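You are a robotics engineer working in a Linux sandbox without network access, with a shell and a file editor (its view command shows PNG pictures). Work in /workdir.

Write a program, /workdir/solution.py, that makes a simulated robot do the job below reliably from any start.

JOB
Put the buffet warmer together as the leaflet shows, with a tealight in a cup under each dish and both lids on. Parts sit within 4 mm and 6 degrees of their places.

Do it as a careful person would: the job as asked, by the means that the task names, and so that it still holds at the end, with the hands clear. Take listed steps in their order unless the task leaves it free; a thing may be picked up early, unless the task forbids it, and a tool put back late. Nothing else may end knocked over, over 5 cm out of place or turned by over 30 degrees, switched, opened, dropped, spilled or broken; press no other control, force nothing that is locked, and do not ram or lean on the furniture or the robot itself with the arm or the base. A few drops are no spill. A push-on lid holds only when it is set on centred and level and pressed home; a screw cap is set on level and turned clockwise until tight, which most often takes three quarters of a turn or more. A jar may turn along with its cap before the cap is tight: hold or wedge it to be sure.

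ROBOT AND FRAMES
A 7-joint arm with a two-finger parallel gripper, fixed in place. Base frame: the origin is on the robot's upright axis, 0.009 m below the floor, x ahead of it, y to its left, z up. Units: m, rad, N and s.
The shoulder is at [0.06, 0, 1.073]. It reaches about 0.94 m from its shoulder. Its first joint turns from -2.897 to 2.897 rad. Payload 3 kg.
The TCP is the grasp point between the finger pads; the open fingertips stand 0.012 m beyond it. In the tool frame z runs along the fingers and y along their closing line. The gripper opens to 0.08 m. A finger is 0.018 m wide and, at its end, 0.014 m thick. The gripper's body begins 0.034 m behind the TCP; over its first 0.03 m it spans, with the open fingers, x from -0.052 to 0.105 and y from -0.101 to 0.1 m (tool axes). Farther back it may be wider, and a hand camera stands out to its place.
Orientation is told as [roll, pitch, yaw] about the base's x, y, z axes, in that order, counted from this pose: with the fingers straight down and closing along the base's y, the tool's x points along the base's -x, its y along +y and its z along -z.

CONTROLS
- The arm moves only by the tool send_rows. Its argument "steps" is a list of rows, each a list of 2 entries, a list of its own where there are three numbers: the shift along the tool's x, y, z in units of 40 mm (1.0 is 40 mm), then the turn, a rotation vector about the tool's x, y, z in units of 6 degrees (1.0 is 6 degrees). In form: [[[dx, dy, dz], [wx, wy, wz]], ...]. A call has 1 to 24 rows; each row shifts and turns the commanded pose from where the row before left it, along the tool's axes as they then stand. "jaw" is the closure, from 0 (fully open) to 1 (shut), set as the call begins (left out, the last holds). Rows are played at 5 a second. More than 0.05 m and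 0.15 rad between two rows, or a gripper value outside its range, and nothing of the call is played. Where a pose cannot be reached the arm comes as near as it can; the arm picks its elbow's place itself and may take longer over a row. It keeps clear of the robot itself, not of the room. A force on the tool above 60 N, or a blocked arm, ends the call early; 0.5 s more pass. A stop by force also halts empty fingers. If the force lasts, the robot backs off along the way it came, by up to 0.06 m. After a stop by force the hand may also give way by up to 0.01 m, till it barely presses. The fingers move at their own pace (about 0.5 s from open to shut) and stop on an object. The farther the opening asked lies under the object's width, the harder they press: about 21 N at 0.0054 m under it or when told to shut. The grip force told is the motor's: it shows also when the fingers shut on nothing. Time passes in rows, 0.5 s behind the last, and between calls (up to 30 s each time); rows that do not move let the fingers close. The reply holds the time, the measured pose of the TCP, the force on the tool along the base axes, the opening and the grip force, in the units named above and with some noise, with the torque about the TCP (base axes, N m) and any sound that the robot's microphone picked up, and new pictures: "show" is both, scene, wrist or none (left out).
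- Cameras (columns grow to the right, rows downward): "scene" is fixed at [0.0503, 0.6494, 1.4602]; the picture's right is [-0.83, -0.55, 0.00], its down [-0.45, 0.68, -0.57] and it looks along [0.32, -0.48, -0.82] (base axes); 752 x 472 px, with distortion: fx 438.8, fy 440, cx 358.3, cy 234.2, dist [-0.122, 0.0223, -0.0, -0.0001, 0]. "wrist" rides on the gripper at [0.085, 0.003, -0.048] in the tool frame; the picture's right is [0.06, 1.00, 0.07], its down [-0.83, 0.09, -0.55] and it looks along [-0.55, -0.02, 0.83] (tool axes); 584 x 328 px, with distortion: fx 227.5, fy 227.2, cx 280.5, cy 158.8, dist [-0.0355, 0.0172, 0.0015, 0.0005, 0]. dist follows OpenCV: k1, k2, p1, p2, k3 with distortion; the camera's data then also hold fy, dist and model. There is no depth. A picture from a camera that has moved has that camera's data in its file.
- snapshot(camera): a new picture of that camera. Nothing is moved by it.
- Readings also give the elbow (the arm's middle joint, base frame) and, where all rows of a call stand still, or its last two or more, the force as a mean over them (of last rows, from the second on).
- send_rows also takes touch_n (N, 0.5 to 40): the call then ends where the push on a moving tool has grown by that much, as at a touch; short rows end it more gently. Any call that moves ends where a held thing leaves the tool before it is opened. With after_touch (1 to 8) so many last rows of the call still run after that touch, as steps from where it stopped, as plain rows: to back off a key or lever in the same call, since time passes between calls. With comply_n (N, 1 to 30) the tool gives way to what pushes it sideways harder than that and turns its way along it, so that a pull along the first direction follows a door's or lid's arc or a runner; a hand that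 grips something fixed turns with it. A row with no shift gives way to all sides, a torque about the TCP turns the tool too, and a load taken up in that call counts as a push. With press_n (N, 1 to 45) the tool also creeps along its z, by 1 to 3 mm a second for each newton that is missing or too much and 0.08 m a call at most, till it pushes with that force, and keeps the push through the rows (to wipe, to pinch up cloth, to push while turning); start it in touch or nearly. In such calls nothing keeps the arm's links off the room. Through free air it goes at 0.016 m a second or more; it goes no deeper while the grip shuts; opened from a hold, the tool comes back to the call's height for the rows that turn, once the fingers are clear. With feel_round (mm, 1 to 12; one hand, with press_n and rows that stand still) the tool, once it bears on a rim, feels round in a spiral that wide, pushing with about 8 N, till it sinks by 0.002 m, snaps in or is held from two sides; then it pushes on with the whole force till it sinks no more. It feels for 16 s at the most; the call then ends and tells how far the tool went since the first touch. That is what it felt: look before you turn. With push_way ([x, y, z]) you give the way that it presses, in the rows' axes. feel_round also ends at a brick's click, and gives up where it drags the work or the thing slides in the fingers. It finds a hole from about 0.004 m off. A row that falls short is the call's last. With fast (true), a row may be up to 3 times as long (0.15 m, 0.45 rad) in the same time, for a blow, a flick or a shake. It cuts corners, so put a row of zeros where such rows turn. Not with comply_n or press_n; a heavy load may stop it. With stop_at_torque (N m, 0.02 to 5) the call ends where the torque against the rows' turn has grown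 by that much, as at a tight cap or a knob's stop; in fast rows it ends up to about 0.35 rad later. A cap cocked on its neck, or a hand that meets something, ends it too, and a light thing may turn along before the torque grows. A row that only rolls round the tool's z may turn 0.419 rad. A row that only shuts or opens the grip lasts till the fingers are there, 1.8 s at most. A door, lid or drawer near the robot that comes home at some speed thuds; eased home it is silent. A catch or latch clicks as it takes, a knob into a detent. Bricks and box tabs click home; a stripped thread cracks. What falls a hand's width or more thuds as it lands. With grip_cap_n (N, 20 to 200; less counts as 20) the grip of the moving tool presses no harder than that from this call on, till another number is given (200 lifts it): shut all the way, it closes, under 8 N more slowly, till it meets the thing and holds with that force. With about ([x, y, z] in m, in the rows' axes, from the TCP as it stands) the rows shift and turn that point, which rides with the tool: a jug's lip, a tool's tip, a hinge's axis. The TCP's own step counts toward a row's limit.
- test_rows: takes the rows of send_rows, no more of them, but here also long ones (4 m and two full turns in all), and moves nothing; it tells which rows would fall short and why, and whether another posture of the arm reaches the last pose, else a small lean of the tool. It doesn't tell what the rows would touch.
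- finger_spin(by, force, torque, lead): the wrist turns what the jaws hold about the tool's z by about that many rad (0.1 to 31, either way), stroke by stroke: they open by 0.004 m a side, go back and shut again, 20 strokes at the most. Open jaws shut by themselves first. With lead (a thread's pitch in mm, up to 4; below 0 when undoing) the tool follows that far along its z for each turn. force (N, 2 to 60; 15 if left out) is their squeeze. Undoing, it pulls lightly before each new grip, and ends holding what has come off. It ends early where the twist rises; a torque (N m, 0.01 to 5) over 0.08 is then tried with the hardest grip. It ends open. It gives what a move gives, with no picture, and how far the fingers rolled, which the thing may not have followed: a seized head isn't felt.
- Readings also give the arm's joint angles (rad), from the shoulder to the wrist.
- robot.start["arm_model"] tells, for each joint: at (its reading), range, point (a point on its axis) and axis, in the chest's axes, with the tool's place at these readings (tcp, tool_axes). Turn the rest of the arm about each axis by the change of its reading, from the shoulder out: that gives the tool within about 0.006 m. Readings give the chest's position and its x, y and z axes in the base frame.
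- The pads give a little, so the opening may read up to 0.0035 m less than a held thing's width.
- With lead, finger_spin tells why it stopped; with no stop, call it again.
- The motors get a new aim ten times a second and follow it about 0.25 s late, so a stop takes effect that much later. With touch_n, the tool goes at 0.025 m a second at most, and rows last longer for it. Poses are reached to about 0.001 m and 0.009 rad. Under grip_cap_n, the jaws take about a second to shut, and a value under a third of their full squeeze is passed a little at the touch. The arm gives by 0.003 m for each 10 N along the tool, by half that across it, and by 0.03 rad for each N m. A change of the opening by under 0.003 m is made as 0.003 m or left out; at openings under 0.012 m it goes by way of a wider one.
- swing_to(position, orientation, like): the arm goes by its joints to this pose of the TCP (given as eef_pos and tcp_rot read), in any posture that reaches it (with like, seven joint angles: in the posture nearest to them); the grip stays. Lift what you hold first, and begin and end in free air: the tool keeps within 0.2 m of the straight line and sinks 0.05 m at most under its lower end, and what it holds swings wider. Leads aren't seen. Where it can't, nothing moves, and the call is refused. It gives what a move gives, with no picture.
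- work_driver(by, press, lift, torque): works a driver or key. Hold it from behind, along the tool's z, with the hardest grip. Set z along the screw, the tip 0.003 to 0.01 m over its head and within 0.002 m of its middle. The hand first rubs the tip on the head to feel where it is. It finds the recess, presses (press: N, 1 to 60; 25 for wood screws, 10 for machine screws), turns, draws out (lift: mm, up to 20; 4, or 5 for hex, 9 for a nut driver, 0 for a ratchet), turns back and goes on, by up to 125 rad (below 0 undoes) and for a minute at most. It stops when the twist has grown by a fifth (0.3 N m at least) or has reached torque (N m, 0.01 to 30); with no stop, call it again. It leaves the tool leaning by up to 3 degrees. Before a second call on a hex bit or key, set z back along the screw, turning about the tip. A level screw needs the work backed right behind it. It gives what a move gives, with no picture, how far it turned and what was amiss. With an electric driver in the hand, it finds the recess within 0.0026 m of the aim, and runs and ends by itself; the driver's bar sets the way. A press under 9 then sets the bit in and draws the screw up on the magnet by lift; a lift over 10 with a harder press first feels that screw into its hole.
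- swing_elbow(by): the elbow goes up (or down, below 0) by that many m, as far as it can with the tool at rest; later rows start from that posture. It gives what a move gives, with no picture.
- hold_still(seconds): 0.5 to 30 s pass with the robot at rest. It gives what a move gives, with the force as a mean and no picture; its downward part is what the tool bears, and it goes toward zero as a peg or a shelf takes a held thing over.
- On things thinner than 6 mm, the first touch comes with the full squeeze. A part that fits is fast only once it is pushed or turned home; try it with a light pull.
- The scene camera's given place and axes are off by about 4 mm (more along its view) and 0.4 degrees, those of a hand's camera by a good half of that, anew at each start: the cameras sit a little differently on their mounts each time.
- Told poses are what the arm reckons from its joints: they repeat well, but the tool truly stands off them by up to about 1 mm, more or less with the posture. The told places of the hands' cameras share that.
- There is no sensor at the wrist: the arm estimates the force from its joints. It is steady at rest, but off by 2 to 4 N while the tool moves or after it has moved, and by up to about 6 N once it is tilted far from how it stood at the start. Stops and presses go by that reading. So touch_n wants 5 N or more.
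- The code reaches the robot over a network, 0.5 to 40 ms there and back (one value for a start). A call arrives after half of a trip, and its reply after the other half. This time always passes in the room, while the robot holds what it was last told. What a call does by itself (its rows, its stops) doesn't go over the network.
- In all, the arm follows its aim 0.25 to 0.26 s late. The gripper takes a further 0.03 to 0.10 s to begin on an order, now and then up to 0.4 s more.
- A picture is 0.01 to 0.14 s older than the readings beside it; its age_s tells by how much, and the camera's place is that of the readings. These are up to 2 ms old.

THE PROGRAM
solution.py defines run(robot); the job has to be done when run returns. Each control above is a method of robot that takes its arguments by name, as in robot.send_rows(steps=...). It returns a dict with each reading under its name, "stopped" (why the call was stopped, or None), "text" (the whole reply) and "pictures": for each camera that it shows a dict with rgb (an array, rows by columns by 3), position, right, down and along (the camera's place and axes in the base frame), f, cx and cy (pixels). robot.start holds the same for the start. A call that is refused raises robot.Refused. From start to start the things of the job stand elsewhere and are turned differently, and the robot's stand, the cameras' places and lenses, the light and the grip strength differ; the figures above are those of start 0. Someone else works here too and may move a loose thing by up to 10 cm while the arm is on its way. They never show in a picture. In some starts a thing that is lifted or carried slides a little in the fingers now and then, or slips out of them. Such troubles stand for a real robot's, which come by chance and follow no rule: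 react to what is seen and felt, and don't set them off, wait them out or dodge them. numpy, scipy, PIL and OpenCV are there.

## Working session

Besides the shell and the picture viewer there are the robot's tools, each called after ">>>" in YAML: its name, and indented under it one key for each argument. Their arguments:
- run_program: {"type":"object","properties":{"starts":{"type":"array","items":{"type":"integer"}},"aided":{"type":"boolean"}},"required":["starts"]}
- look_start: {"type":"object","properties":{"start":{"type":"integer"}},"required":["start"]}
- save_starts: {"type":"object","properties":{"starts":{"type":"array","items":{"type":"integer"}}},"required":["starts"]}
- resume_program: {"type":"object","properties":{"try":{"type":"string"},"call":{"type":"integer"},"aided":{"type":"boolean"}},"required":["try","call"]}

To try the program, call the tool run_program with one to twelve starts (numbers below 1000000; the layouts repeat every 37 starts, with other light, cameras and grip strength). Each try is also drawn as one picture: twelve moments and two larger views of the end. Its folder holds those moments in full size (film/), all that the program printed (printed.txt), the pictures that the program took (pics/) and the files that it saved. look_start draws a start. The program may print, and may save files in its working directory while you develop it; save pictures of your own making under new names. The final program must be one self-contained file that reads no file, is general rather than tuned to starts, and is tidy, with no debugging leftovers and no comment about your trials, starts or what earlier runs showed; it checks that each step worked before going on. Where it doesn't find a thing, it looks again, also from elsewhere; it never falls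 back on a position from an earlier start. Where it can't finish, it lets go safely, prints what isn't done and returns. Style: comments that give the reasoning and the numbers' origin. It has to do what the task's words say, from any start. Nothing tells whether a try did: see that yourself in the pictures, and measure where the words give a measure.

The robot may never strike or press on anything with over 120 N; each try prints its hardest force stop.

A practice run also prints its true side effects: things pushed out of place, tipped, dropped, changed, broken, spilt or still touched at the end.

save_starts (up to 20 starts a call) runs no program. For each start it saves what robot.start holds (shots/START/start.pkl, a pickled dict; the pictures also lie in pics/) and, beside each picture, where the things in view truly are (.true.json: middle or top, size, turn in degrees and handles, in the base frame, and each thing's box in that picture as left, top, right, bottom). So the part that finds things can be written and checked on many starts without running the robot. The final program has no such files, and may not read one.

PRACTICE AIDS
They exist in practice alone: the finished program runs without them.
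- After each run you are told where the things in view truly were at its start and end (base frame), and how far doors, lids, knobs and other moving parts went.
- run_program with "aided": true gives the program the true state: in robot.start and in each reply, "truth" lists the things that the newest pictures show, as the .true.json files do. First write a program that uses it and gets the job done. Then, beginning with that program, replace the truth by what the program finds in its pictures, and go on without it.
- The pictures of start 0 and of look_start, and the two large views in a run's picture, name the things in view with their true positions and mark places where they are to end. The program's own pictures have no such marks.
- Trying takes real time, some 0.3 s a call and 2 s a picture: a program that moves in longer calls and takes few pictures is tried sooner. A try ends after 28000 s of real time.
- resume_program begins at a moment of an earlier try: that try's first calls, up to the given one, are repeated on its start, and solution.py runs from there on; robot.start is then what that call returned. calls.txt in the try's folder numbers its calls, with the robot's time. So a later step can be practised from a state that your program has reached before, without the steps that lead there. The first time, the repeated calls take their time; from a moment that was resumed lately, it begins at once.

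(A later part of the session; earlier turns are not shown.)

```bash
cd /workdir/dev; cat src/00_head.py src/20_vision.py
```

```text
"""Put the buffet warmer together in the order that its leaflet shows.

The base stays where it stands. Onto it go the two burner cups, the tealights,
the side panels, the top frame, the dishes and the lids.

The fits leave about a millimetre of play, so every part is located by fitting a
model of its edges to pictures of the hand camera, whose mounting is calibrated
on the base first. A part is looked at again just before it is gripped, in the
hand just before it is set down, and once more after it has been let go.
"""
from collections import namedtuple
from functools import cached_property
from itertools import islice, product
from types import SimpleNamespace as Measures

import cv2
import numpy as np
from scipy import ndimage
from scipy.linalg import eigh
from scipy.spatial import ConvexHull, cKDTree
from scipy.spatial.transform import Rotation

MM = 0.001
X, Y, Z = np.eye(3)


# ---------------------------------------------------------------- geometry

def unit(v):
    v = np.asarray(v, float)
    return v / (np.linalg.norm(v, axis=-1, keepdims=True) + 1e-12)


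def norm(v):
    return np.linalg.norm(v, axis=-1)


def turn(rotvec):
    return cv2.Rodrigues(np.array(rotvec, float))[0]


def rotvec(matrix):
    return Rotation.from_matrix(matrix).as_rotvec()


def wrap(angle, period=2 * np.pi):
    return (angle + period / 2) % period - period / 2


def bearing(v):
    return float(np.arctan2(v[1], v[0]))


def heading(angle):
    return np.array([np.cos(angle), np.sin(angle), 0.0])


class Pose:
    """A rigid placement: `pose @ pose` chains, `pose @ points` maps points."""

    def __init__(self, p=(0, 0, 0), R=np.eye(3)):
        self.p = np.array(p, float)
        self.R = np.array(R, float)

    def __matmul__(self, other):
        if isinstance(other, Pose):
            R = self.R @ other.R
            # One Newton step toward a true rotation keeps rounding errors from building up.
            return Pose(self.p + self.R @ other.p, 1.5 * R - 0.5 * R @ R.T @ R)
        return np.asarray(other, float) @ self.R.T + self.p

    def inv(self):
        return Pose(-self.p @ self.R, self.R.T)

    def shifted(self, by):
        return Pose(self.p + by, self.R)

    def turned(self, by, about=None):
        about = self.p if about is None else about
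        R = turn(by)
        return Pose(about + R @ (self.p - about), R @ self.R)

    def at_height(self, z):
        return Pose((*self.p[:2], z), self.R)

    @property
    def yaw(self):
        return bearing(self.R[:, 0])

    @property
    def tilt(self):
        return float(np.arccos(np.clip(self.R[2, 2], -1, 1)))


def upright(p, yaw=0.0):
    return Pose(p, turn(yaw * Z))


# ------------------------------------------------------------------ seeing

# Lightness and two colour differences. The steel frame is often as light as the table,
# so colour counts for more than it would in plain RGB.
OPPONENT = np.array([[0.33, 0.34, 0.33], [1.0, -1.0, 0.0], [0.3, 0.3, -0.6]], np.float32)


class Mount:
    """How a camera truly sits against its told pose, in the camera's own axes."""

    def __init__(self, doubt_m, doubt_rad):
        self.error = np.zeros(6)
        self.doubt = np.repeat([doubt_m, doubt_rad], 3)


class View:
    """A picture with its camera. `hiders` are what rode with the hand when it was taken."""

    def __init__(self, picture, mount, hiders=()):
        self.rgb = np.asarray(picture["rgb"], np.uint8)
        self.image = cv2.GaussianBlur(self.rgb.astype(np.float32) @ OPPONENT.T, (0, 0), 0.6)
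        axes = np.column_stack([picture["right"], picture["down"], picture["along"]])
        self.told = Pose(picture["position"], Rotation.from_matrix(axes).as_matrix())
        self.focal = np.array([picture["f"], picture.get("fy", picture["f"])])
        self.centre = np.array([picture["cx"], picture["cy"]])
        self.dist = np.array(picture.get("dist", np.zeros(5)), float)
        self.size = np.array(self.rgb.shape[1::-1])
        self.mount = mount
        self.hiders = list(hiders)

    @property
    def pose(self):
        return self.told @ Pose(self.mount.error[:3], turn(self.mount.error[3:]))

    def project(self, points):
        """Pixels of these points; far outside the picture for what the lens cannot see."""
        local = self.pose.inv() @ points
        depth = np.maximum(local[..., 2], 1e-4)
        x, y = local[..., 0] / depth, local[..., 1] / depth
        r2 = x * x + y * y
        k1, k2, p1, p2, k3 = self.dist
        gain = 1 + r2 * (k1 + r2 * (k2 + r2 * k3))
        bent = np.stack([x * gain + 2 * p1 * x * y + p2 * (r2 + 2 * x * x),
                         y * gain + 2 * p2 * x * y + p1 * (r2 + 2 * y * y)], -1)
        # Well beyond the picture's corners the distortion formula folds back.
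        bent[r2 > 1.5 * np.sum((self.size / 2 / self.focal) ** 2)] = -9
        return bent * self.focal + self.centre

    def inside(self, pixels, border=2):
        return ((pixels >= border) & (pixels <= self.size - 1 - border)).all(-1)

    def sample(self, pixels, image=None, mode=cv2.INTER_LINEAR):
        image = self.image if image is None else image
        return cv2.remap(image, pixels.astype(np.float32), None, mode, borderMode=cv2.BORDER_REPLICATE)

    @cached_property
    def cues(self):
        """For each pixel: the edge through it (a complex number at twice its angle) and darkness."""
        slope = (cv2.Sobel(self.image, -1, 1, 0) + 1j * cv2.Sobel(self.image, -1, 0, 1)) / 4
        light = self.image[..., 0]
        edge = np.sum(slope ** 2, -1) / (light + 30) ** 2
        # Faint and strong edges count alike, down to twice the grain's slope of about 0.015.
        edge /= cv2.GaussianBlur(np.abs(edge), (0, 0), 1.5) + 0.03 ** 2
        dark = np.clip(2 - 2.5 * self.rgb.max(-1) / np.percentile(self.rgb.max(-1), 70), -0.5, 0.5)
        return cv2.GaussianBlur(np.dstack([edge.real, edge.imag, dark]).astype(np.float32), (0, 0), 1.1)


class Sighting:
    """The edge samples of one part that one view shows, and the edges found beside them."""

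    def __init__(self, part, view, others):
        self.part, self.view = part, view
        edges, R, eye = part.shape.edges, part.pose.R, view.pose.p
        points = part.pose @ (edges[:, PLACE] * part.scale)
        face, side = edges[:, FACE] @ R.T, edges[:, SIDE] @ R.T
        face_seen = np.sum(face * (eye - points), 1) > 0
        side_seen = np.sum(side * (eye - points), 1) > 0
        close_up = (face_seen | side_seen) & (norm(part.middle() - eye) < 0.145)
        outline = face_seen != side_seen
        keep = np.choose(edges[:, KIND].astype(int), (face_seen, outline, close_up, outline & (part.pose.tilt > 0.3)))
        keep = np.flatnonzero(keep & view.inside(view.project(points), 4))
        keep = keep[~part.blocks(points[keep], eye, -0.2 * MM)]
        for other in list(others) + view.hiders:
            if other is not part and len(keep):
                keep = keep[~other.blocks(points[keep], eye, 1.5 * MM)]
        self.index = keep
        # A light face stands out only while it is turned up to the room's lamps.
        self.tone = np.where((edges[keep, SHADE] > 0) & (face[keep, 2] < 0.5), 0, edges[keep, SHADE]).astype(int)
        # Beyond a silhouette lies the way of both normals; beyond a crease, that of the side.
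        self.outward = edges[keep, SIDE] + edges[keep, FACE] * outline[keep, None]
        rays = unit(points[keep] - eye)
        self.on_dark = np.zeros(len(keep), bool)
        for other in others:
            if other is not part and other.name in ("panel", "base") and len(keep):
                self.on_dark |= other.blocks(points[keep], points[keep] + 0.4 * rays, 1.5 * MM)
        self.on_dark &= self.tone < 0
        # The lamps shine on a panel that lies flat, so that it may be lighter than its own shadow.
        self.shade = np.where(self.on_dark | is_flat(part), 0, self.tone)

    def points(self):
        return self.part.pose @ (self.part.shape.edges[self.index, PLACE] * self.part.scale)

    def match(self, reach):
        """Look up to `reach` pixels to each side of every sample for the edge that it stands for."""
        view, points, R = self.view, self.points(), self.part.pose.R
        pixels = view.project(points)
        along = view.project(points + 1e-4 * self.part.shape.edges[self.index, ALONG] @ R.T) - pixels
        # An edge that points at the camera is crowded into few pixels and counts for less.
        self.worth = np.clip(norm(along) * 50 / 4, 0.05, 1)
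        along = unit(along)
        # The true edges are rounded, so from close by they may lie 0.6 mm off the model's.
        self.slack = np.maximum(0.9, 0.6 * MM * view.focal[0] / norm(points - view.pose.p))
        across = along[:, ::-1] * (1, -1)
        outward = view.project(points + 1e-4 * self.outward @ R.T) - pixels
        across *= np.where(np.sum(across * outward, 1) < 0, -1, 1)[:, None]
        steps = np.arange(-reach - 1, reach + 1.01, 0.5)
        line = pixels[:, None] + steps[:, None] * across[:, None]
        profile = sum(view.sample(line + k * along[:, None], mode=cv2.INTER_CUBIC) for k in (-1.3, 0, 1.3)) / 3
        slope = profile[:, 2:] - profile[:, :-2]
        strength = norm(slope) / (profile[..., 0].mean(1, keepdims=True) + 30)
        strength[slope[..., 0] * self.shade[:, None] > 0] = 0
        left, mid, right = strength[:, :-2], strength[:, 1:-1], strength[:, 2:]
        steps = steps[2:-2]
        merit = np.sqrt(np.minimum(mid, 0.1)) * np.exp(-0.5 * (steps / (0.8 * reach)) ** 2)
        merit[(mid < left) | (mid <= right)] = 0
        best = np.arange(len(mid)), merit.argmax(1)
        a, b, c = left[best], mid[best], right[best]
        self.miss = steps[best[1]] + 0.25 * np.clip((c - a) / (2 * b - a - c + 1e-9), -1, 1)
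        self.strength = np.where(merit[best] > 0, b, 0)
        self.across = across
        self.found = pixels + self.miss[:, None] * across
        # Grain makes slopes of about 0.01 a pixel; true edges reach 0.03 and more.
        self.sure = np.clip((self.strength - 0.008) / 0.022, 0, 1)

    def votes(self):
        """How much each sample counts, and how much of that the picture confirms."""
        self.match(2.5)
        worth = self.worth * np.where(self.on_dark, 0.3, 1)
        return worth, worth * self.sure * np.clip(1.5 - np.abs(self.miss) / self.slack, 0, 1)

    def residuals(self):
        """Pixels by which each sample misses its edge, and their change with its place."""
        points = self.points()
        pixels = self.view.project(points[:, None] + 1e-5 * np.vstack([np.zeros(3), np.eye(3)]))
        miss = np.sum((pixels - self.found[:, None]) * self.across[:, None], -1)
        return points, miss[:, 0], (miss[:, 1:] - miss[:, :1]) / 1e-5


def sight(parts, views, others):
    found = [Sighting(part, view, others) for part in parts for view in views]
    return [s for s in found if len(s.index) >= 6]


def fit(parts, views, others, doubt, reaches=(5, 4, 3, 2, 1.5), about=None, calibrate=False):
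    """Move the parts so that their edges lie on those in the views (Gauss-Newton).

    `doubt` holds how far each of the six coordinates may be off at the outset: shift and turn
    in base axes, or in the frame `about`. With `calibrate`, the parts' common size and the
    camera's mounting are fitted along with them.
    """
    count, mount = 6 * len(parts), views[0].mount
    stiffness = np.r_[np.resize(doubt, count), 0.05, mount.doubt] ** -2.0
    drift = np.r_[np.zeros(count + 1), mount.error]
    size = count + 7 if calibrate else count
    for k, reach in enumerate(reaches):
        if k % 2 == 0:
            sightings = sight(parts, views, others)
        for s in sightings:
            s.match(reach)
        for _ in range(2):
            normal, pull = np.diag(stiffness), stiffness * drift
            for s in sightings:
                points, miss, slope = s.residuals()
                pivot, eye = about or Pose(s.part.pose.p), s.view.pose
                arm = points - pivot.p
                jacobian = np.hstack([slope @ pivot.R, np.cross(arm, slope) @ pivot.R,
                                      np.sum(slope * arm, 1, keepdims=True),
                                      -slope @ eye.R, -np.cross(points - eye.p, slope) @ eye.R])
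                # Edges are found to about half a pixel; strays fade out by the square.
                weight = s.sure * s.worth / (1 + (miss / (0.2 * reach ** 1.7 + 0.3)) ** 2) ** 2 / 0.5 ** 2
                where = np.r_[6 * parts.index(s.part) + np.arange(6), count + np.arange(7)]
                normal[np.ix_(where, where)] += jacobian.T @ (jacobian * weight[:, None])
                pull[where] += jacobian.T @ (weight * miss)
            step = -np.linalg.solve(normal[:size, :size], pull[:size])
            drift[:size] += step
            for part, move in zip(parts, step[:count].reshape(-1, 6)):
                pivot = about or Pose(part.pose.p)
                part.pose = part.pose.turned(pivot.R @ move[3:], pivot.p).shifted(pivot.R @ move[:3])
                part.scale *= 1 + (step[count] if calibrate else 0)
            mount.error = drift[count + 1:].copy()


def support(part, views, others):
    """The share of the part's visible edges that the views confirm; None if too few are in sight.

    Dark, light and plain edges count alike, so that a dish cannot pass for a lid without a knob.
    """
    hits, total = np.zeros((2, 3))
    for s in sight([part], views, others):
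        worth, confirmed = s.votes()
        hits += np.bincount(s.tone + 1, confirmed, 3)
        total += np.bincount(s.tone + 1, worth, 3)
    if total.sum() < 12:
        return None
    return float(np.average(hits / (total + 1), weights=np.minimum(total, 20)))


def weakest_support(part, views, others):
    """The support along the direction in space that has least of it.

    Straight edges in the room can bear out the long sides of an outline, but not its ends;
    and a chance match in a single view bears out no depth.
    """
    hits, total = np.zeros((3, 3)), 4 * np.eye(3)
    for s in sight([part], views, others):
        worth, confirmed = s.votes()
        ways = unit(s.residuals()[2])
        hits += ways.T * confirmed @ ways
        total += ways.T * worth @ ways
    return eigh(hits, total)[0][0]


def locate(part, views, others, doubt, about=None, also=()):
    """The best fit of a part near its pose, or `also` near these, and the support for it.

    Rims have two edges a few millimetres apart, and a fit may take one for the other. So unless
    it is plainly right it is begun anew from either side, and has to do clearly better there.
    """
    about = about or upright(part.pose.p, part.pose.yaw)
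    # Starts that move no edge by a millimetre, 50 mm from the pivot, would end the same.
    nudges = 0.75 * np.diag(doubt)[doubt * np.repeat([1, 0.05], 3) > MM]
    best, pose = 0.0, part.pose
    starts = [about @ Pose(nudge[:3], turn(nudge[3:])) @ about.inv() @ part.pose for nudge in (*nudges, *-nudges)]
    for start in (part.pose, *starts, *also):
        trial = part.moved_to(start)
        fit([trial], views, others, doubt, about=about)
        share = support(trial, views, others)
        if share is None and start is part.pose and not also:
            return part.pose, None
        if (share or 0) > best + 0.04:
            best, pose = share, trial.pose
        if best > 0.85:
            break
    return pose, best


def locate_edge_on(panel, view, others, hand, also):
    """The pose of a panel in the hand. Seen edge-on, it hardly shows how far it has slid down.

    So the starts keep their heights, and are rated more strictly than by `support`: half by
    silhouettes that fit to 0.4 pixels, and half by creases that stand well out of the grain.
    """
    best, pose = 0.0, panel.pose
    for start in (panel.pose, *also):
        trial = panel.moved_to(start)
        fit([trial], [view], others, (MM, 0.3 * MM, 0.2 * MM, 0.003, 0.02, 0.001), about=hand)
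        for s in sight([trial], [view], others):
            crease = panel.shape.edges[s.index, KIND] == CLOSE_UP
            worth = s.votes()[0] * s.slack * ~crease
            sharp = s.sure * np.exp(-0.5 * (s.miss / 0.4) ** 2)
            plain = np.clip((s.strength - 0.008) / 0.08, 0, 1) * np.clip(1.5 - np.abs(s.miss) / s.slack, 0, 1)
            merit = (sharp @ worth / (worth.sum() + 1) + plain @ crease / (crease.sum() + 1)) / 2
            # A true slide gains 0.2 to 0.3 by this measure, a chance match up to 0.06.
            merit -= 0.12 * (start is not panel.pose)
            if merit > best:
                best, pose = merit, trial.pose
    return pose


def relief(part, views, others):
    """How deep the darkest mark on a round part's top is, in the view that shows it best."""
    radius, height = part.shape.skin.max(0)[1:] * part.scale
    disc = lattice(np.arange(-15, 16), np.arange(-15, 16), 0) / (20 * MM)
    disc = disc[norm(disc) < 0.75]
    points = part.pose @ (disc * radius + height * Z)
    smooth = np.polynomial.polynomial.polyvander2d(disc[:, 0], disc[:, 1], (2, 2))
    depths = []
    for view in views:
        eye, pixels = view.pose.p, view.project(points)
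        if (unit(eye - points[0]) @ part.pose.R[:, 2] > 0.4 and view.inside(pixels).all()
                and not any(other.blocks(points, eye, MM).any() for other in others + view.hiders)):
            light = view.sample(pixels[None], cv2.GaussianBlur(view.image[..., 0], (0, 0), 0.7))[0]
            marks = smooth @ np.linalg.lstsq(smooth, light, rcond=None)[0] - light
            depths.append(marks.max() / (light.mean() + 10))
    # A wick or a cup's inside gives about 0.15, a bare foot 0.02; an unseen end counts as neither.
    return max(depths, default=0.05)


def true_way_up(part, views, others):
    """The outline of a cup or tealight is the same either way up, but its foot is bare."""
    flipped = part.moved_to(part.pose.turned(np.pi * part.pose.R[:, 0], part.middle()))
    return max(part, flipped, key=lambda guess: relief(guess, views, others)).pose
```

```bash
cd /workdir/dev; cat src/60_scene.py; cat ev.py; cat x_log.py
```

```text
# ------------------------------------------------------------ keeping track

# Large parts come first, since they hide small ones and rule out look-alikes.
KIT = {"base": 1, "frame": 1, "panel": 2, "dish": 2, "lid": 2, "tealight": 2, "cup": 2}
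# How they may lean (rad): with one side up on a board, by about its thickness in their own radius.
LEANS = {"base": (0,), "frame": (0, 0.05), "panel": (0, 0.07), "dish": (0, 0.11), "lid": (0, 0.11),
         "tealight": (0, 0.2, 0.4), "cup": (0, 0.17, 0.33)}
# After a fall, large parts may be propped up on others, and small ones lie any way round.
PROPPED = (0, 0.12, 0.24, 0.36, 0.48)
TUMBLED = np.pi * np.array((0, 14, 7, 1, 13, 2, 12, 6, 8, 5, 9, 3, 11, 4, 10)) / 14
# The turns that lay a panel on its face, and a dish on its rim and the edge of its foot.
ON_FACE, ON_SIDE = np.pi / 2 * X, (1.25 * X, 1.25 * Y)
ON_TABLE = (0, 0.003, 0.006, 0.009)     # heights of a foot, from the table's up to a board's
USUAL_TABLE = 0.74      # a dining table's height; the search for the true one begins here

# A part that is there shows 0.7 to 0.95 of its edges. Clutter bears out about 0.4.
PLAINLY, FIRMLY, SEEN, GONE = 0.74, 0.65, 0.55, 0.42

# Doubts for `fit`, in level axes along the part: one that is free, one that lies level, and one that can
# only have slid a little. The panels can lean 2.4 degrees, which shifts the frame by 4.5 mm.
FREE = np.repeat([4 * MM, 0.1], 3)
LEVEL = np.array([0.01, 0.01, 0.01, 0.001, 0.001, 0.05])
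SLID = np.array([1.5 * MM, 1.5 * MM, 0.05 * MM, 2e-4, 2e-4, 0.01])
SWAYED = np.array([5 * MM, 1.5 * MM, 0.05 * MM, 2e-4, 2e-4, 0.01])
LEANING = np.array([1 * MM, 0.5 * MM, 0.05 * MM, 0.05, 2e-4, 0.005])
IN_SEAT = {**dict.fromkeys(SHAPES, SLID), "panel": LEANING, "frame": SWAYED}

Guess = namedtuple("Guess", "part score views")


class Scene:
    """Knows where the parts are, and moves the camera about to find out."""

    def __init__(self, arm):
        self.arm = arm
        self.mount = Mount(3 * MM, 0.005)   # a good half of the fixed camera's 4 mm and 0.4 degrees
        self.base = None
        self.loose = []
        self.placed = []        # the base, and what has been seen to sit in its seat
        self.guesses = []       # what the latest search has turned up
        self.fixtures = []      # the panels' board with its holders, and the leaflet
        self.table = USUAL_TABLE
        self.scale = 0.96       # of a middling kit, until this one's has been measured
        self.slant = 0.0        # added to the yaw of every look, so that a second try sees other sides

    @property
    def parts(self):
        return self.placed + self.loose

    @property
    def large_parts(self):
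        return [part for part in self.parts if part.shape.period]

    def others(self, part):
        return [other for other in self.parts if other is not part]

    def missing(self, name):
        return KIT[name] - sum(part.name == name for part in self.parts)

    def picture(self):
        # A picture may be 0.14 s older than the readings, so the arm comes to rest first.
        self.arm.play([], 2, show="wrist")
        fingers = [Part("finger", self.arm.pose @ upright(side * self.arm.opening / 2 * Y, yaw))
                   for side, yaw in ((1, 0), (-1, np.pi))]
        return View(self.arm.reply["pictures"]["wrist"], self.mount, fingers)

    def travel(self, goal, held=None):
        """Go up, across and down. A load is carried low, so that it has not far to fall."""
        arm = self.arm
        load = arm.pose.inv() @ held.skin() if held else np.zeros((0, 3))
        height = Planner(self, held).travel_height(arm.pose, goal, load)
        # The empty hand also stays over anything that may have been moved: panels stand 0.12 m tall.
        height = max(height, 0 if held else self.table + 0.16)
        pace = dict(stride=0.025, twist=0.09) if held else {}
        for pose in (arm.pose, goal):
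            arm.go(arm.drawn_in(pose.at_height(max(height, pose.p[2]))), **pace)
            if not held:
                arm.unwind(arm.pose)
        arm.go(goal, touch_n=8)

    def look(self, target, yaw, height=0.19, back=0.5, lean=0.0, over=0.16):
        """A picture from `height` above the target and `back` times that short of it.

        The wish gives way to the arm's reach, and the tool stays `over` the table.
        """
        out = bearing(target - self.arm.shoulder)
        hand = hand_pose(target, out + np.clip(wrap(yaw - out - 0.8) + 0.8 + self.slant, -1.6, 3.2), lean)
        eye = target + height * (Z - back * heading(self.arm.spin(hand)))
        hand = hand.shifted(eye - hand @ self.arm.camera)
        hand = hand.at_height(max(hand.p[2], self.table + over))
        for _ in range(80):
            if self.arm.strain(hand) < 0.5:
                break
            # The arm works best about 0.6 m from its axis.
            offset = (hand.p - self.arm.shoulder) * (1, 1, 0)
            hand = hand.shifted(0.015 * unit(offset) * np.sign(0.6 - norm(offset)))
        clear = Planner(self).travel_height(hand, hand)
        self.travel(hand.at_height(max(hand.p[2], clear)))
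        return self.picture()

    def shift(self, part, motion):
        """Move a part together with all that it carries."""
        part.pose = motion @ part.pose
        for rider in self.placed:
            if rider.seat and rider.seat.carrier is part:
                self.shift(rider, motion)

    def track(self, part, views, doubt=FREE):
        """Follow a part from where it is thought to be. Returns its support, None if it is hidden."""
        pose, share = locate(part, views, self.others(part), doubt)
        # All places are counted from the base, so it takes more to believe that it has moved.
        if share and share > (FIRMLY if part is self.base else SEEN):
            self.shift(part, pose @ part.pose.inv())
        return share

    def confirm(self, part, views, doubt=FREE):
        return (self.track(part, views, doubt) or 0) > SEEN

    def review(self, views, spot, least=GONE, spared=()):
        """Follow all parts near a spot. Forget and return those whose place is plainly empty."""
        gone = []
        lids = [part for part in self.parts if part.name == "lid"]
        framed = any(part.name == "frame" and part.top() > self.table + 0.1 for part in self.parts)
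        for part in self.parts:
            placed = part in self.placed
            # A lid leaves only 2 mm of a dish's rim in sight, and its own edge would pass for that.
            hidden = part.name == "dish" and part.lies_under(lids) > 0.3
            # The frame leaves one long side of the base in sight, along which a fit could wander.
            hidden |= framed and part is self.base
            if norm((part.pose.p - spot)[:2]) < (0.3 if placed else 0.15) and not hidden:
                share = self.track(part, views, IN_SEAT[part.name] if placed else FREE)
                part.doubtful &= (share or 0) <= PLAINLY
                # What is under the frame is dimly seen, but cannot get away.
                caged = framed and placed and part.foot() < self.table + 0.03
                if share is not None and share < least and not caged and part not in spared:
                    gone.append(part)
        for part in gone:
            self.forget(part)
        return gone

    def forget(self, part):
        for group in (self.placed, self.loose):
            if part in group:
                group.remove(part)
        for rider in [rider for rider in self.placed if rider.seat and rider.seat.carrier is part]:
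            self.forget(rider)

    def is_possible(self, part):
        """A part can be neither in the table nor in another part, but for a tealight in a cup."""
        skin, middle = part.skin(), part.middle()[None]
        for other in self.others(part):
            pair = {part.name: part, other.name: other}
            # Up to this far off, a part's own edges would bear out a second one of its kind.
            if len(pair) == 1 and norm(other.middle() - middle) < (50 if is_flat(other) else 12) * MM:
                return False
            if set(pair) == {"cup", "tealight"} and pair["tealight"].foot() > pair["cup"].foot() + 2 * MM:
                continue
            if other.blocks(middle, middle, MM):
                return False
            # Dishes and channels count as solid, and a seated panel has a fifth of itself in its channel.
            allowed = 1 if other.name == "dish" else 0.3 if set(pair) == {"base", "panel"} else 0.15
            if other.blocks(skin, skin, -1.5 * MM).mean() > allowed:
                return False
        return part.foot() > self.table - 5 * MM

    def refine(self, part, views):
        """Fit a guess to the views. Returns whether it is worth keeping."""
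        fit([part], views, self.parts, FREE)
        if (support(part, views, self.parts) or 0) < GONE or not self.is_possible(part):
            return False
        # But for its small tabs, a fallen panel looks the same end for end.
        twins = [part.pose.turned(np.pi * part.pose.R[:, 1], part.at(0, 0, length / 2))
                 for length in (PANEL.top, TAB.top) if is_flat(part)]
        part.pose, _ = locate(part, views, self.parts, FREE, also=twins)
        # A part can lie in so many ways that one would always fit some corner or the edge of a lid.
        covers = [other for other in self.large_parts if other.name != part.name]
        return part.pose.tilt < 0.45 or (weakest_support(part, views, self.parts) > 0.48
                                         and part.lies_under(covers) < 0.3)

    def search(self, name, volume, leans, heights=ON_TABLE, rest=(0, 0, 0)):
        """Guess where the missing parts of a kind are, and take a plain match at once."""
        for lean in leans:
            if self.missing(name):
                new = volume.candidates(name, self.scale, stances(name, lean, rest), heights, 10)
                new = [Guess(part, score, volume.views) for score, part in new if self.refine(part, volume.views)]
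                self.guesses += new
                if self.adopt(new, PLAINLY):
                    self.adopt_rest(name, PLAINLY)

    def adopt(self, guesses, least):
        """Take the best of these guesses, if its support exceeds the least. Returns whether it did."""
        rated = [(support(part, views, self.parts) or 0, score, part) for part, score, views in guesses
                 if part not in self.parts and self.is_possible(part)]
        share, score, part = max(rated, key=lambda entry: sum(entry[:2]), default=(0, 0, None))
        # Clutter may do well by one of the two measures, but not by both.
        if share <= least or score + share < 1.12:
            return False
        part.doubtful = share <= PLAINLY
        self.add(part)
        return True

    def adopt_rest(self, name, least=SEEN):
        """Each find changes what hides the other guesses and what they are seen against."""
        for _ in range(self.missing(name)):
            self.adopt([guess for guess in self.guesses if guess.part.name == name], least)

    def add(self, part):
        if part.name == "base":
            self.base, self.placed = part, [part]
        else:
            self.loose.append(part)

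    def search_all(self, volume, thorough):
        """Search for parts as they come, then in the likeliest ways to end a fall, or in all."""
        for name in KIT:
            self.search(name, volume, LEANS[name])
        self.search("panel", volume, PROPPED if thorough else PROPPED[:2], rest=ON_FACE)
        for rest in ON_SIDE:
            self.search("dish", volume, LEANS["dish"], rest=rest)
        for name in ("tealight", "cup"):
            self.search(name, volume, TUMBLED if thorough else TUMBLED[:3], np.arange(0, 0.04, 0.003))
        if thorough:
            # A panel may lie on the holders or stand askew in them; the rest may lie as high as the frame.
            self.search("panel", volume, PROPPED, np.arange(0.015, 0.04, 0.006), ON_FACE)
            self.search("panel", volume, np.arange(0, 0.7, 0.1), np.arange(0, 0.03, 0.006))
            for name in ("frame", "dish", "lid"):
                self.search(name, volume, PROPPED, np.arange(0, 0.135, 0.006))

    def find_fixtures(self, volume):
        """Note what else the hand has to keep clear of. These plain outlines match to 0.75 and more."""
        self.fixtures = []
        for name, scale, height in (("board", self.scale, 0), ("leaflet", 1, 3 * MM)):
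            # Both have their high end away from the robot.
            turns = [R for R in stances(name) if R[:, 1] @ (self.base.pose.p - self.arm.shoulder) > 0]
            found = volume.candidates(name, scale, turns, [height], 15)
            part = best_match(found, volume.views, self.parts, LEVEL * (1, 1, 0.1, 1, 1, 1), FIRMLY)
            self.fixtures += [part] if part else []

    def spot_base(self, view):
        """The rough place of the base, if this view shows it. Height and size cannot be told apart yet."""
        volume = Volume([view], upright(self.arm.shoulder).at_height(USUAL_TABLE), (1, 1), 5 * MM)
        turns, heights = stances("base", cell=5 * MM), (-0.04, -0.02, 0, 0.02, 0.04)
        base = best_match(volume.candidates("base", self.scale, turns, heights, 12), [view], [], LEVEL, SEEN)
        if base:
            ray = base.pose.p - view.pose.p
            yield upright(view.pose.p + ray * (USUAL_TABLE - view.pose.p[2]) / ray[2], base.pose.yaw)

    def base_guesses(self):
        """First from the fixed camera, then from a sweep of the hand's at the shoulder's height."""
        yield from self.spot_base(View(self.arm.robot.start["pictures"]["scene"], Mount(4 * MM, 0.007)))
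        for way in (0.7, 0, -0.7, -1.4, 1.4, 2.1):
            self.travel(hand_pose(self.arm.shoulder + 0.5 * heading(way + self.slant), way + self.slant))
            yield from self.spot_base(self.picture())

    def overview(self, base, over=0.16):
        """Views of the base and of both its sides. Turning and leaning the hand shows how the camera sits."""
        out = bearing(base.p - self.arm.shoulder)
        out += wrap(base.yaw + np.pi / 2 - out, np.pi)
        middle = upright(base.p, out)
        # ahead of the base, to its left, the hand's yaw, the camera's height, the hand's lean
        stations = ((-0.15, 0.36, 3.0, 0.3, 0), (-0.08, 0.36, 0, 0.33, 0), (0, 0.35, -1.5, 0.33, 0),
                    (0, 0, -1.5, 0.25, 0.25), (-0.08, 0, 0, 0.33, 0), (0, 0, 0, 0.27, -0.35),
                    (-0.08, -0.33, 0, 0.33, 0), (0, -0.33, 1.5, 0.33, 0), (-0.1, -0.3, 3.0, 0.3, 0),
                    (-0.05, 0, 3.0, 0.27, 0), (0, 0, 1.5, 0.25, 0.25))
        return [self.look(middle @ (ahead, left, 0), out + yaw, height, 0.5 + 0.7 * lean, lean, over)
                for ahead, left, yaw, height, lean in stations]

    def corner_views(self):
        """From beyond its two nearest corners, the base shows its ends and a side even under the frame."""
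        base = self.base
        corners = [(base.at(x * BASE.half[0], y * BASE.half[1], 0), bearing(base.pose.R @ (-x, -y, 0)))
                   for x, y in product((-1, 1), repeat=2)]
        corners.sort(key=lambda corner: norm(corner[0] - self.arm.shoulder))
        return [self.look(corner, inward, 0.25) for corner, inward in corners[:2]]

    def whole_table(self, views):
        return Volume(views, upright(self.base.pose.p, self.base.pose.yaw), (0.7, 0.35))

    def survey(self):
        """Find the base, calibrate the camera on it and find the other parts beside it."""
        for guess in self.base_guesses():
            views = self.overview(guess)
            (_, base), = Volume(views, guess, (0.22, 0.16)).candidates(
                "base", self.scale, stances("base"), np.arange(-0.04, 0.04, 0.003), 1)
            fit([base], views, [], LEVEL, (9, 8, 7, 6, 5, 5, 4, 4, 3, 3, 2, 1.5), calibrate=True)
            if (support(base, views, []) or 0) > FIRMLY:
                self.add(base)
                self.table, self.scale = base.pose.p[2], base.scale
                volume = self.whole_table(views)
                for name in KIT:
                    self.search(name, volume, LEANS[name])
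                    self.adopt_rest(name)
                large = self.large_parts
                fit(large, views, self.parts, np.r_[LEVEL, np.tile(FREE, len(large) - 1)], calibrate=True)
                self.table, self.scale = base.pose.p[2], base.scale
                for part in self.parts:
                    part.scale = self.scale
                self.find_fixtures(self.whole_table(views))
                return
            self.mount.error = np.zeros(6)
        raise Setback("the warmer's base is nowhere to be seen")

    def find_missing(self, views, spot):
        """Search near the spot, and if need be look over the whole table."""
        self.guesses = []
        self.search_all(Volume(views, upright(spot), (0.22, 0.22)), thorough=True)
        if any(map(self.missing, KIT)):
            self.search_all(self.whole_table(views + self.overview(self.base.pose, 0.23)), thorough=False)
        for name in KIT:
            self.adopt_rest(name)

    def take_stock(self, spot):
        """After a surprise: look all round the spot for whatever has moved."""
        spot = np.r_[spot[:2], self.table]
        out = bearing(spot - self.arm.shoulder)
        views = [self.look(spot, out + yaw, 0.29, 0.45, over=0.23) for yaw in (-1.5, 0, 1.5, 3.0)]
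        self.review(views, spot, SEEN, spared=self.placed)
        # What was never plainly seen may be clutter, and has to win against all other guesses again.
        self.loose = [part for part in self.loose if not part.doubtful]
        self.find_missing(views, spot)
        # What has fallen may hide what is in place, so that is judged only now.
        if self.review(views, spot, SEEN, spared=self.loose):
            self.find_missing(views, spot)


from lib import *
from PIL import Image
class Run:
    def __init__(s,run):
        s.dir=f'/workdir/runs/{run}'; s.LOG,s.EV=pickle.load(open(s.dir+'/log.pkl','rb'))
        s.files=dict(zip([n for n,l in enumerate(s.LOG) if 'wrist' in l[2]['pictures']],sorted(glob.glob(s.dir+'/pics/*_wrist.png'),key=lambda f:int(os.path.basename(f).split('_')[0]))))
    def pose(s,n):
        r=s.LOG[n][2]; return Pose(r['eef_pos'],Rotation.from_euler('xyz',r['tcp_rot']).as_matrix()@DOWN)
    def view(s,n,err):
        r=s.LOG[n][2]; p=dict(r['pictures']['wrist']); p['rgb']=np.array(Image.open(s.files[n]).convert('RGB'))
        m=Mount(3*MM,.005); m.error=np.array(err); h=s.pose(n)
        v=View(p,m,[Part('finger',h@upright(side*r['gripper_width']/2*Y,yaw)) for side,yaw in ((1,0),(-1,np.pi))]); v.n=n; return v
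    def event(s,kind,n,name=None):
        return [e for e in s.EV if e[0]==kind and e[1][-1]==n and (name is None or e[2][0]==name)][0]
    def truth(s,n,p):
        T=[t for t in (s.LOG[n][2].get('truth') or []) if NAMES.get(t['name'])==p.name]
        return min(T,key=lambda t:norm(t['centre']-p.middle())) if T else None
if os.path.exists('/workdir/view/ev.png'): os.remove('/workdir/view/ev.png')
def P(d): return Part(d[0],Pose(d[1],d[2]),d[3])
def save(im,name): Image.fromarray(im).save(f'/workdir/view/{name}.png')
if __name__=='__main__':
    ims=[]
    for a in sys.argv[1:]:
        run,kind,n,*nm=a.split(':'); R=Run(run); e=R.event(kind,int(n),*nm); p=P(e[3]); O=[P(d) for d in e[4]]
        for m in e[1]: ims.append(draw(R.view(m,e[5]),[p],O,k=1.5))
    if len(ims)%2: ims.append(ims[0]*0)
    save(np.vstack([np.hstack(ims[i:i+2]) for i in range(0,len(ims),2)]),'ev')

# ---- dev logging
import sys,pickle,time,traceback
np.set_printoptions(suppress=True,linewidth=200,precision=4)
NAMES={'warmer base':'base','top frame':'frame','side panel':'panel','burner cup':'cup','tealight':'tealight','small steel dish':'dish','small steel lid':'lid'}
LOG=[]; EV=[]; TXT=[]
def note(*a): TXT.append('%3d '%(len(LOG)-1)+' '.join(str(x) for x in a))
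def strip(r): return {**r,'pictures':{k:{a:b for a,b in p.items() if a!='rgb'} for k,p in r.get('pictures',{}).items()}}
def mm(v): return (np.asarray(v)*1000).round(1).tolist()
def dump(p): return (p.name,p.pose.p,p.pose.R,p.scale)
def vs_truth(p):
    T=[t for t in (LOG[-1][2].get('truth') or []) if NAMES.get(t['name'])==p.name]
    if not T: return ''
    t=min(T,key=lambda t:norm(t['centre']-p.middle())); return 'err %s tilt %.1f/%d'%(mm(p.middle()-t['centre']),np.degrees(p.pose.tilt),t['tilt'])
class Spy:
    def __init__(s,r): s.r=r; s.start=r.start; s.Refused=r.Refused; LOG.append(('start',{},strip(r.start)))
    def __getattr__(s,n):
        def f(**k):
            r=getattr(s.r,n)(**k); LOG.append((n,k,strip(r)))
            if r['stopped'] or n!='send_rows': note('  ',n,(r['stopped'] or '')[:70],r['eef_pos'],r['contact_force'],r['gripper_width'])
            return r
        return f
def wrap_method(cls,name):
    def deco(f):
        old=getattr(cls,name); setattr(cls,name,lambda s,*a,**k:f(old,s,*a,**k))
    return deco
@wrap_method(Scene,'picture')
def _(old,s):
    v=old(s); v.n=len(LOG)-1; return v
@wrap_method(Scene,'track')
def _(old,s,p,V,*a,**k):
    b=dump(p); sh=old(s,p,V,*a,**k); EV.append(('track',[v.n for v in V],b,dump(p),[dump(q) for q in s.others(p)],s.mount.error,a,sh))
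    if sh is not None and (sys._getframe(2).f_code.co_name!='review' or sh<.65 or norm(p.pose.p-b[1])>.002): note('track',p.name,len(V),'%.2f'%sh,mm(p.pose.p-b[1]),vs_truth(p))
    return sh
@wrap_method(Scene,'survey')
def _(old,s):
    old(s); EV.append(('survey',[0],dump(s.base),dump(s.base),[dump(q) for q in s.loose],s.mount.error)); note('survey',mm(s.mount.error),'scale %.4f table %.4f'%(s.scale,s.table),[n for n in KIT if s.missing(n)])
@wrap_method(Scene,'take_stock')
def _(old,s,*a):
    note('STOCK'); EV.append(('stock',len(LOG),a,[dump(q) for q in s.placed],[dump(q) for q in s.loose],s.mount.error)); K=s.parts; t=time.process_time(); old(s,*a); note('stock: missing',[n for n in KIT if s.missing(n)],[(p.name,vs_truth(p)) for p in s.parts if p not in K],'%.0fs'%(time.process_time()-t))
@wrap_method(Builder,'grasp')
def _(old,s,plan,*a):
    h=plan.part.pose@plan.grip.hand
    note('PICK',plan.part.name,'cost %.2f'%plan.cost,mm(plan.grip.hand.p),'lean',np.degrees(split_turn(plan.grip.hand.R)[1]).round(),'q',s.arm.posture(h)[0].round(2),plan.seat and (plan.seat.carrier.name,round(np.degrees(norm(plan.tilt))))); r=old(s,plan,*a); note('  held',s.arm.opening,s.arm.reply['grasp_force'],s.arm.joints); return r
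@wrap_method(Builder,'see_hold')
def _(old,s,*a):
    p=s.held; b=s.hold; r=old(s,*a); d=s.hold@b.inv(); EV.append(('hand',[len(LOG)-1],dump(p.moved_to(s.arm.pose@b)),dump(p),[dump(q) for q in s.scene.others(p)],s.scene.mount.error))
    note('  in hand',p.name,mm(d.p),np.degrees(rotvec(d.R)).round(1),'foot',mm(s.hold.p-b.p),s.arm.opening,vs_truth(p),'before',vs_truth(p.moved_to(s.arm.pose@b))); return r
@wrap_method(Builder,'accept')
def _(old,s,p):
    for seat in s.free_seats(p.name):
        seat=seat.pose
        if norm(seat.p-p.pose.p)<.03: note('  seat',p.name,mm(seat.R.T@(p.middle()-p.moved_to(seat).middle())),'tilt %.1f yaw %.1f'%(np.degrees(p.pose.tilt),np.degrees(wrap(p.pose.yaw-seat.yaw,np.pi))))
    return old(s,p)
@wrap_method(Builder,'is_down')
def _(old,s,g):
    r=old(s,g); note('  down',r,mm((s.arm.pose@s.hold).p-g.p),s.arm.reply['contact_force']); return r
_run=run; _print=print
def print(*a): note(*a); _print(len(LOG)-1,*a)
def judge(spy):
    T=spy.send_rows(steps=[STILL],show='both').get('truth')
    if not T: return
    B=[t for l in LOG for t in l[2].get('truth') or [] if t['name']=='warmer base'][-1]
    b=upright([*B['centre'][:2],B['foot_top_z'][0]],np.radians(B['yaw'])); sc=[t['size'][0]/.28 for l in LOG for t in l[2].get('truth') or [] if t['name']=='top frame'][0]
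    out=[]
    for nm,x in (('cup',57),('tealight',57),('panel',122),('frame',0),('dish',57),('lid',57)):
        for l in LOG[::-1]:
            ts=[t for t in l[2].get('truth') or [] if NAMES.get(t['name'])==nm]
            if len(ts)>=KIT[nm]: break
        ds=[((b.inv()@t['centre'])*1000,t['tilt']) for t in ts]
        out.append(nm[0]+' '+' '.join('%.0f,%.0f,z%.0f'%(d[0]-np.sign(d[0])*x*sc,d[1],d[2]/sc)+('t%d'%tl if tl else '') for d,tl in ds))
    print('|'.join(out))
def run(robot):
    t=time.process_time(); spy=Spy(robot)
    try: _run(spy); judge(spy)
    except Exception: _print(traceback.format_exc()[-700:])
    note('cpu',time.process_time()-t); pickle.dump((LOG,EV),open('log.pkl','wb')); open('notes.txt','w').write('\n'.join(TXT)+'\n')
```

```bash
cd /workdir/runs/048_start26; cat printed.txt | head -30; ls pics | grep wrist.png | head -60 | tr '\n' ' '; sed -n 1,5p calls.txt | cut -c1-300; cat pics/$(ls pics | grep wrist | grep json | head -1)
```

```text
Setback: the tealight does not yet sit right.
Setback: the fingers missed the tealight.
Setback: the tealight does not yet sit right.
Setback: the fingers missed the tealight.
Setback: the fingers missed the tealight.
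Setback: the fingers missed the tealight.
Setback: the fingers missed the tealight.
Setback: the tealight has been moved.
Setback: the fingers missed the tealight.
Setback: the fingers missed the tealight.
Setback: the fingers missed the tealight.
Setback: the fingers missed the tealight.
Setback: the fingers missed the tealight.
Setback: the fingers missed the tealight.
Setback: the fingers missed the tealight.
Setback: the tealight has been moved.
Setback: the tealight has been moved.
Setback: the fingers missed the tealight.
Setback: the fingers missed the tealight.
Setback: the fingers missed the tealight.
Stopped, because there were too many setbacks. Not done: 2 x tealight, 2 x panel, 1 x frame, 2 x dish, 2 x lid.
000_wrist.png 004_wrist.png 008_wrist.png 012_wrist.png 016_wrist.png 018_wrist.png 021_wrist.png 024_wrist.png 026_wrist.png 029_wrist.png 032_wrist.png 034_wrist.png 039_wrist.png 042_wrist.png 047_wrist.png 056_wrist.png 061_wrist.png 078_wrist.png 080_wrist.png 085_wrist.png 088_wrist.png 093_wrist.png 098_wrist.png 103_wrist.png 119_wrist.png 121_wrist.png 126_wrist.png 128_wrist.png 133_wrist.png 142_wrist.png 148_wrist.png 160_wrist.png 162_wrist.png 167_wrist.png 169_wrist.png 172_wrist.png 174_wrist.png 177_wrist.png 180_wrist.png 184_wrist.png 194_wrist.png 197_wrist.png 199_wrist.png 201_wrist.png 205_wrist.png 207_wrist.png 212_wrist.png 218_wrist.png 222_wrist.png 236_wrist.png 238_wrist.png 243_wrist.png 245_wrist.png 247_wrist.png 249_wrist.png 253_wrist.png 255_wrist.png 259_wrist.png 270_wrist.png 272_wrist.png 1 6.7 s send_rows
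2 8.8 s send_rows
3 9.7 s send_rows
4 15.1 s send_rows
5 16.0 s send_rows
{"position": [0.2999, 0.2897, 1.09], "right": [-0.0112, 0.9996, 0.0258], "down": [0.8333, -0.0049, 0.5528], "along": [0.5527, 0.0277, -0.8329], "f": 204.3, "cx": 284.4, "cy": 160.6, "fy": 204.1, "dist": [-0.009, 0.0067, -0.0004, 0.0003, 0], "model": "radial", "age_s": 0.023}
```

```bash
cd /workdir/dev; cat lib.py; cat src/40_arm.py
```

```text
import glob,types,sys,os
S=types.ModuleType('S'); sys.modules['S']=S
D=os.path.dirname(os.path.abspath(__file__))
for f in sorted(glob.glob(D+'/src/*.py')): exec(compile(open(f).read(),f,'exec'),S.__dict__)
from S import *
from vis import tile,gam,rect,tool
import pickle,json
def draw(view,parts,others=None,k=2,g=.7,match=True,crop=None):
    im=cv2.resize(gam(view.rgb,g),None,fx=k,fy=k,interpolation=cv2.INTER_CUBIC)
    P=[]
    for s in sight(parts,[view],parts if others is None else others):
        px=view.project(s.points()); s.match(2.5); P.append(px)
        for p,m,u in zip(px,s.miss,s.sure):
            col=(0,255,0) if abs(m)<.4 and u>.3 else (255,255,0) if abs(m)<.9 and u>.3 else (255,0,0) if u>.3 else (0,100,255)
            cv2.circle(im,tuple(np.round(((p+.5)*k-.5)*16).astype(int)),14,col,-1,cv2.LINE_AA,4)
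    if crop and P:
        c=(np.vstack(P).mean(0)*k).astype(int); x=np.clip(c[0]-crop[0]//2,0,im.shape[1]-crop[0]); y=np.clip(c[1]-crop[1]//2,0,im.shape[0]-crop[1]); im=im[y:y+crop[1],x:x+crop[0]]
    return im
NAMES={'warmer base':'base','top frame':'frame','side panel':'panel','burner cup':'cup','tealight':'tealight','small steel dish':'dish','small steel lid':'lid'}
def truth_parts(T):
    sc=[t['size'][0]/.28 for t in T if t['name']=='top frame'][0]
    return [Part(NAMES[t['name']],upright([*t['centre'][:2],t['foot_top_z'][0]],np.radians(t['yaw'])),sc) for t in T if t['name'] in NAMES]
def truth_of(s):
    T=json.load(open(f'{D}/../shots/{s}/pics/000_scene.true.json'))['things']
    for t in json.load(open(f'{D}/../shots/{s}/pics/000_wrist.true.json'))['things']:
        if not any(t['centre']==u['centre'] for u in T): T.append(t)
    return T
np.set_printoptions(suppress=True,linewidth=200,precision=4)
def tilted(T,P):
    B=[t for t in T if t['name']=='slotted board']
    for t,p in zip([t for t in T if t['name'] in NAMES],P):
        if t['tilt']>8 and p.name in('cup','tealight'):
            c=np.mean([q.pose.p for q in P if q.name=='panel'],0); b=[q for q in P if q.name=='base'][0]
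            d=b.pose.R[:,0]*np.sign((p.pose.p-c)@b.pose.R[:,0]); R=turn(np.cross(Z,d)*np.radians(t['tilt']))
            p.pose=Pose(t['centre']-R@Z*t['size'][2]/2,R)
    return P
# --------------------------------------------------------------------- arm

DOWN = np.diag([-1.0, 1.0, -1.0])       # the tool's axes at roll, pitch and yaw 0
# The units and limits of `send_rows`.
ROW_SHIFT, ROW_TURN, ROWS_PER_CALL, FULL_OPENING = 0.04, np.radians(6), 24, 0.08
STILL = [[0, 0, 0], [0, 0, 0]]


class Setback(Exception):
    """A step did not go as planned; it may be tried again."""


def hand_pose(p, yaw, lean=0.0):
    """The hand with its camera looking along `yaw`; `lean` points the fingers that way too."""
    return Pose(p, turn(yaw * Z) @ turn(-lean * Y) @ DOWN)


def split_turn(R):
    """The yaw of an upright hand and the shortest tilt from it to R, in that hand's axes."""
    axis = np.cross(-Z, R[:, 2])
    tilt = unit(axis) * np.arctan2(norm(axis), -R[2, 2])
    plumb = turn(-tilt) @ R
    return bearing(-plumb[:, 0]), tilt @ plumb


def shortfall(room, least, ample):
    """A cost for having less room than is ample; infinite below the least."""
    return np.inf if room < least else max(0.0, (ample - room) / (ample - least)) ** 2


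class Arm:
    """Moves the tool along straight lines and keeps the latest readings."""

    def __init__(self, robot):
        self.robot = robot
        model = robot.start["arm_model"]
        point, axis = np.array(model["point"]), unit(model["axis"])
        self.limits = np.array(model["range"])
        self.shoulder = point[1] + robot.start["chest position"]
        upper, fore, hand = point[3] - point[1], point[5] - point[3], model["tcp"] - point[5]
        self.links = norm(upper), norm(fore)
        self.cranks = np.arccos(unit(upper) @ axis[2]), np.arccos(unit(fore) @ axis[4])
        self.wrist = hand @ axis[6], norm(np.cross(hand, axis[6]))
        self.load_width = 0.0   # the opening on what is held
        self.take(robot.start)
        self.camera = self.pose.inv() @ robot.start["pictures"]["wrist"]["position"]

    def take(self, reply):
        self.reply = reply
        self.pose = Pose(reply["eef_pos"], Rotation.from_euler("xyz", reply["tcp_rot"]).as_matrix() @ DOWN)
        self.opening = reply["gripper_width"]
        self.joints = np.array(reply["joint angles"], float)

    def posture(self, pose):
        """Joint angles for a pose, with the elbow straight up, and how much reach is left."""
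        (upper, fore), z = self.links, pose.R[:, 2]
        forearm = unit((pose.p - self.shoulder) * (1, 1, 0))
        # The wrist is cranked toward the forearm, whose direction in turn depends on the wrist.
        for _ in range(8):
            crank = unit(forearm - z * (forearm @ z))
            wrist = pose.p - self.wrist[0] * z - self.wrist[1] * crank - self.shoulder
            span, out = norm(wrist), heading(bearing(wrist))
            bend = np.arccos(np.clip((span ** 2 - upper ** 2 - fore ** 2) / (2 * upper * fore), -1, 1))
            q2 = (np.arccos(wrist[2] / span) - self.cranks[0]
                  - np.arctan2(fore * np.sin(bend), upper + fore * np.cos(bend)))
            q4 = bend + sum(self.cranks)
            forearm = out * np.sin(q2 + q4) + Z * np.cos(q2 + q4)
        hinge, level = unit(np.cross(forearm, z)), np.cross(Z, out)
        q5 = np.arctan2(np.cross(level, hinge) @ forearm, level @ hinge)
        q7 = np.arctan2(np.cross(hinge, pose.R[:, 1]) @ z, hinge @ pose.R[:, 1])
        middle = self.limits[6].mean()
        q = np.array([bearing(wrist), q2, 0, q4, q5, np.arccos(forearm @ z), middle + wrap(q7 - middle)])
        return q, upper + fore - span

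    def strain(self, pose):
        """A cost for poses near the arm's limits; infinite for those beyond them."""
        q, spare = self.posture(pose)
        to_stop = np.minimum(q - self.limits[:, 0], self.limits[:, 1] - q).min()
        # A leaning hand has to be able to come upright, too, without the last joint passing its stop.
        if abs(bearing(pose.p - self.shoulder) - self.spin(pose) - q[6]) > np.pi:
            return np.inf
        # Joints 5 and 7 line up where joint 6 is 0; near there the wrist may flip over.
        return (shortfall(spare, 2 * MM, 14 * MM) + shortfall(to_stop, 0.08, 0.3)
                + shortfall(q[5], 0.15, 0.35) + shortfall(1.5 - abs(q[4]), 0, 0.6)
                + shortfall(-pose.R[2, 2], 0.3, 0.55))

    def wrist_balls(self, pose):
        """The middles of the balls that the wrist may fill; the forearm joins it from one side.

        The arm picks its elbow's place itself. That swings the forearm by up to 0.3 rad, and the
        wrist round the tool by the more, the nearer forearm and tool are to one line.
        """
        q, _ = self.posture(pose)
        play = np.arctan2(0.3, np.sin(q[5]))
        hinge = np.array([(self.wrist[1], side, -self.wrist[0]) for side in (0, 0.04, 0.08)])
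        return np.vstack([pose @ Pose(R=turn((swing - q[6]) * Z)) @ hinge for swing in (-play, 0, play)])

    def drawn_in(self, pose):
        """The pose, shifted toward the arm's axis until 15 mm of reach are left."""
        lack = max(0, 15 * MM - self.posture(pose)[1])
        return pose.shifted(-lack * unit((pose.p - self.shoulder) * (1, 1, 0)))

    def spin(self, pose):
        """The hand's yaw, counted so that the last joint need not pass its stop."""
        middle = bearing(pose.p - self.shoulder) - self.limits[6].mean()
        return middle + wrap(split_turn(pose.R)[0] - middle)

    def between(self, a, b, stride=0.04, twist=0.12):
        """Poses from a (left out) to b, at most a stride and a twist apart."""
        yaws = self.spin(a), self.spin(b)
        tilts = split_turn(a.R)[1], split_turn(b.R)[1]
        swing = np.hypot(yaws[1] - yaws[0], norm(tilts[1] - tilts[0]))
        count = int(np.ceil(max(norm(b.p - a.p) / stride, swing / twist, 1e-6)))
        way = [Pose(a.p + s * (b.p - a.p),
                    turn((yaws[0] + s * (yaws[1] - yaws[0])) * Z) @ DOWN
                    @ turn(tilts[0] + s * (tilts[1] - tilts[0])))
               for s in np.arange(1, count) / count]
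        # Turning a leaning hand swings the wrist about, perhaps farther out than at either end.
        return [self.drawn_in(pose) if swing > 0.2 else pose for pose in way] + [b]

    def play(self, poses, rest=1, show=None, **options):
        """Run through these poses, one a row. Returns why the arm stopped early, or None."""
        rows = []
        for a, b in zip([self.pose] + poses, poses):
            step = a.inv() @ b
            # A row may shift by 50 mm at most.
            count = 1 + int(norm(step.p) / 0.048)
            shift = (step.p / count / ROW_SHIFT).tolist()
            rows += [[shift, [0, 0, 0]]] * (count - 1) + [[shift, (rotvec(step.R) / ROW_TURN).tolist()]]
        rows += [STILL] * rest
        while rows:
            steps, rows = rows[:ROWS_PER_CALL], rows[ROWS_PER_CALL:]
            if show and not rows:
                options["show"] = show
            self.take(self.robot.send_rows(steps=steps, **options))
            if self.reply["stopped"]:
                break
        return self.reply["stopped"]

    def move(self, *goals, stride=0.04, twist=0.12, **options):
        poses = []
        for a, b in zip((self.pose,) + goals, goals):
            poses += self.between(a, b, stride, twist)
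        return self.play(poses, **options)

    def has_lost_load(self):
        # A panel that has slid to the very tips still reads two thirds of its width.
        return self.load_width > 0 and self.opening < 0.45 * self.load_width

    def check_hold(self):
        if self.has_lost_load():
            raise Setback("the part slipped out of the fingers")

    def go(self, goal, **options):
        """A move through free air: it has to arrive, and with its load."""
        if norm(goal.p - self.pose.p) > 2 * MM or norm(rotvec(goal.R @ self.pose.R.T)) > 0.02:
            stopped = self.move(goal, **options)
            self.check_hold()
            # At full stretch the arm may fall a little short without having met anything.
            if norm(goal.p - self.pose.p) > (6 * MM if stopped else 20 * MM):
                raise Setback("the hand met something" if stopped else "the hand's aim is out of reach")

    def settle(self, goal, point):
        """Bring a point that rides with the hand to within 0.4 mm of where the goal puts it.

        The joints stick until their aim is about 1 mm or 0.009 rad ahead, so the error is fed
        back a few times, and turns below that are made up for by shifting.
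        """
        local = goal.inv() @ point
        for _ in range(5):
            error = point - self.pose @ local
            askew = norm(rotvec(goal.R @ self.pose.R.T)) > 0.008
            if not askew and norm(error * (1, 1, 0.5)) < 0.4 * MM:
                break
            if self.move(goal if askew else self.pose.shifted(error), stride=0.01):
                break

    def unwind(self, pose):
        """If the wrist has flipped over or the elbow has snapped through, swing to this pose's usual posture."""
        flipped = norm((self.joints - self.posture(self.drawn_in(self.pose))[0])[4:]) > 1.8
        pose = self.drawn_in(pose)
        if (flipped or self.joints[3] < sum(self.cranks)) and self.strain(pose) < np.inf:
            angles = Rotation.from_matrix(pose.R @ DOWN).as_euler("xyz")
            self.take(self.robot.swing_to(position=pose.p.tolist(), orientation=angles.tolist(),
                                          like=self.posture(pose)[0].tolist()))

    def grip(self, opening, rest=3, **options):
        self.play([], rest, jaw=float(np.clip(1 - opening / FULL_OPENING, 0, 1)), **options)
```

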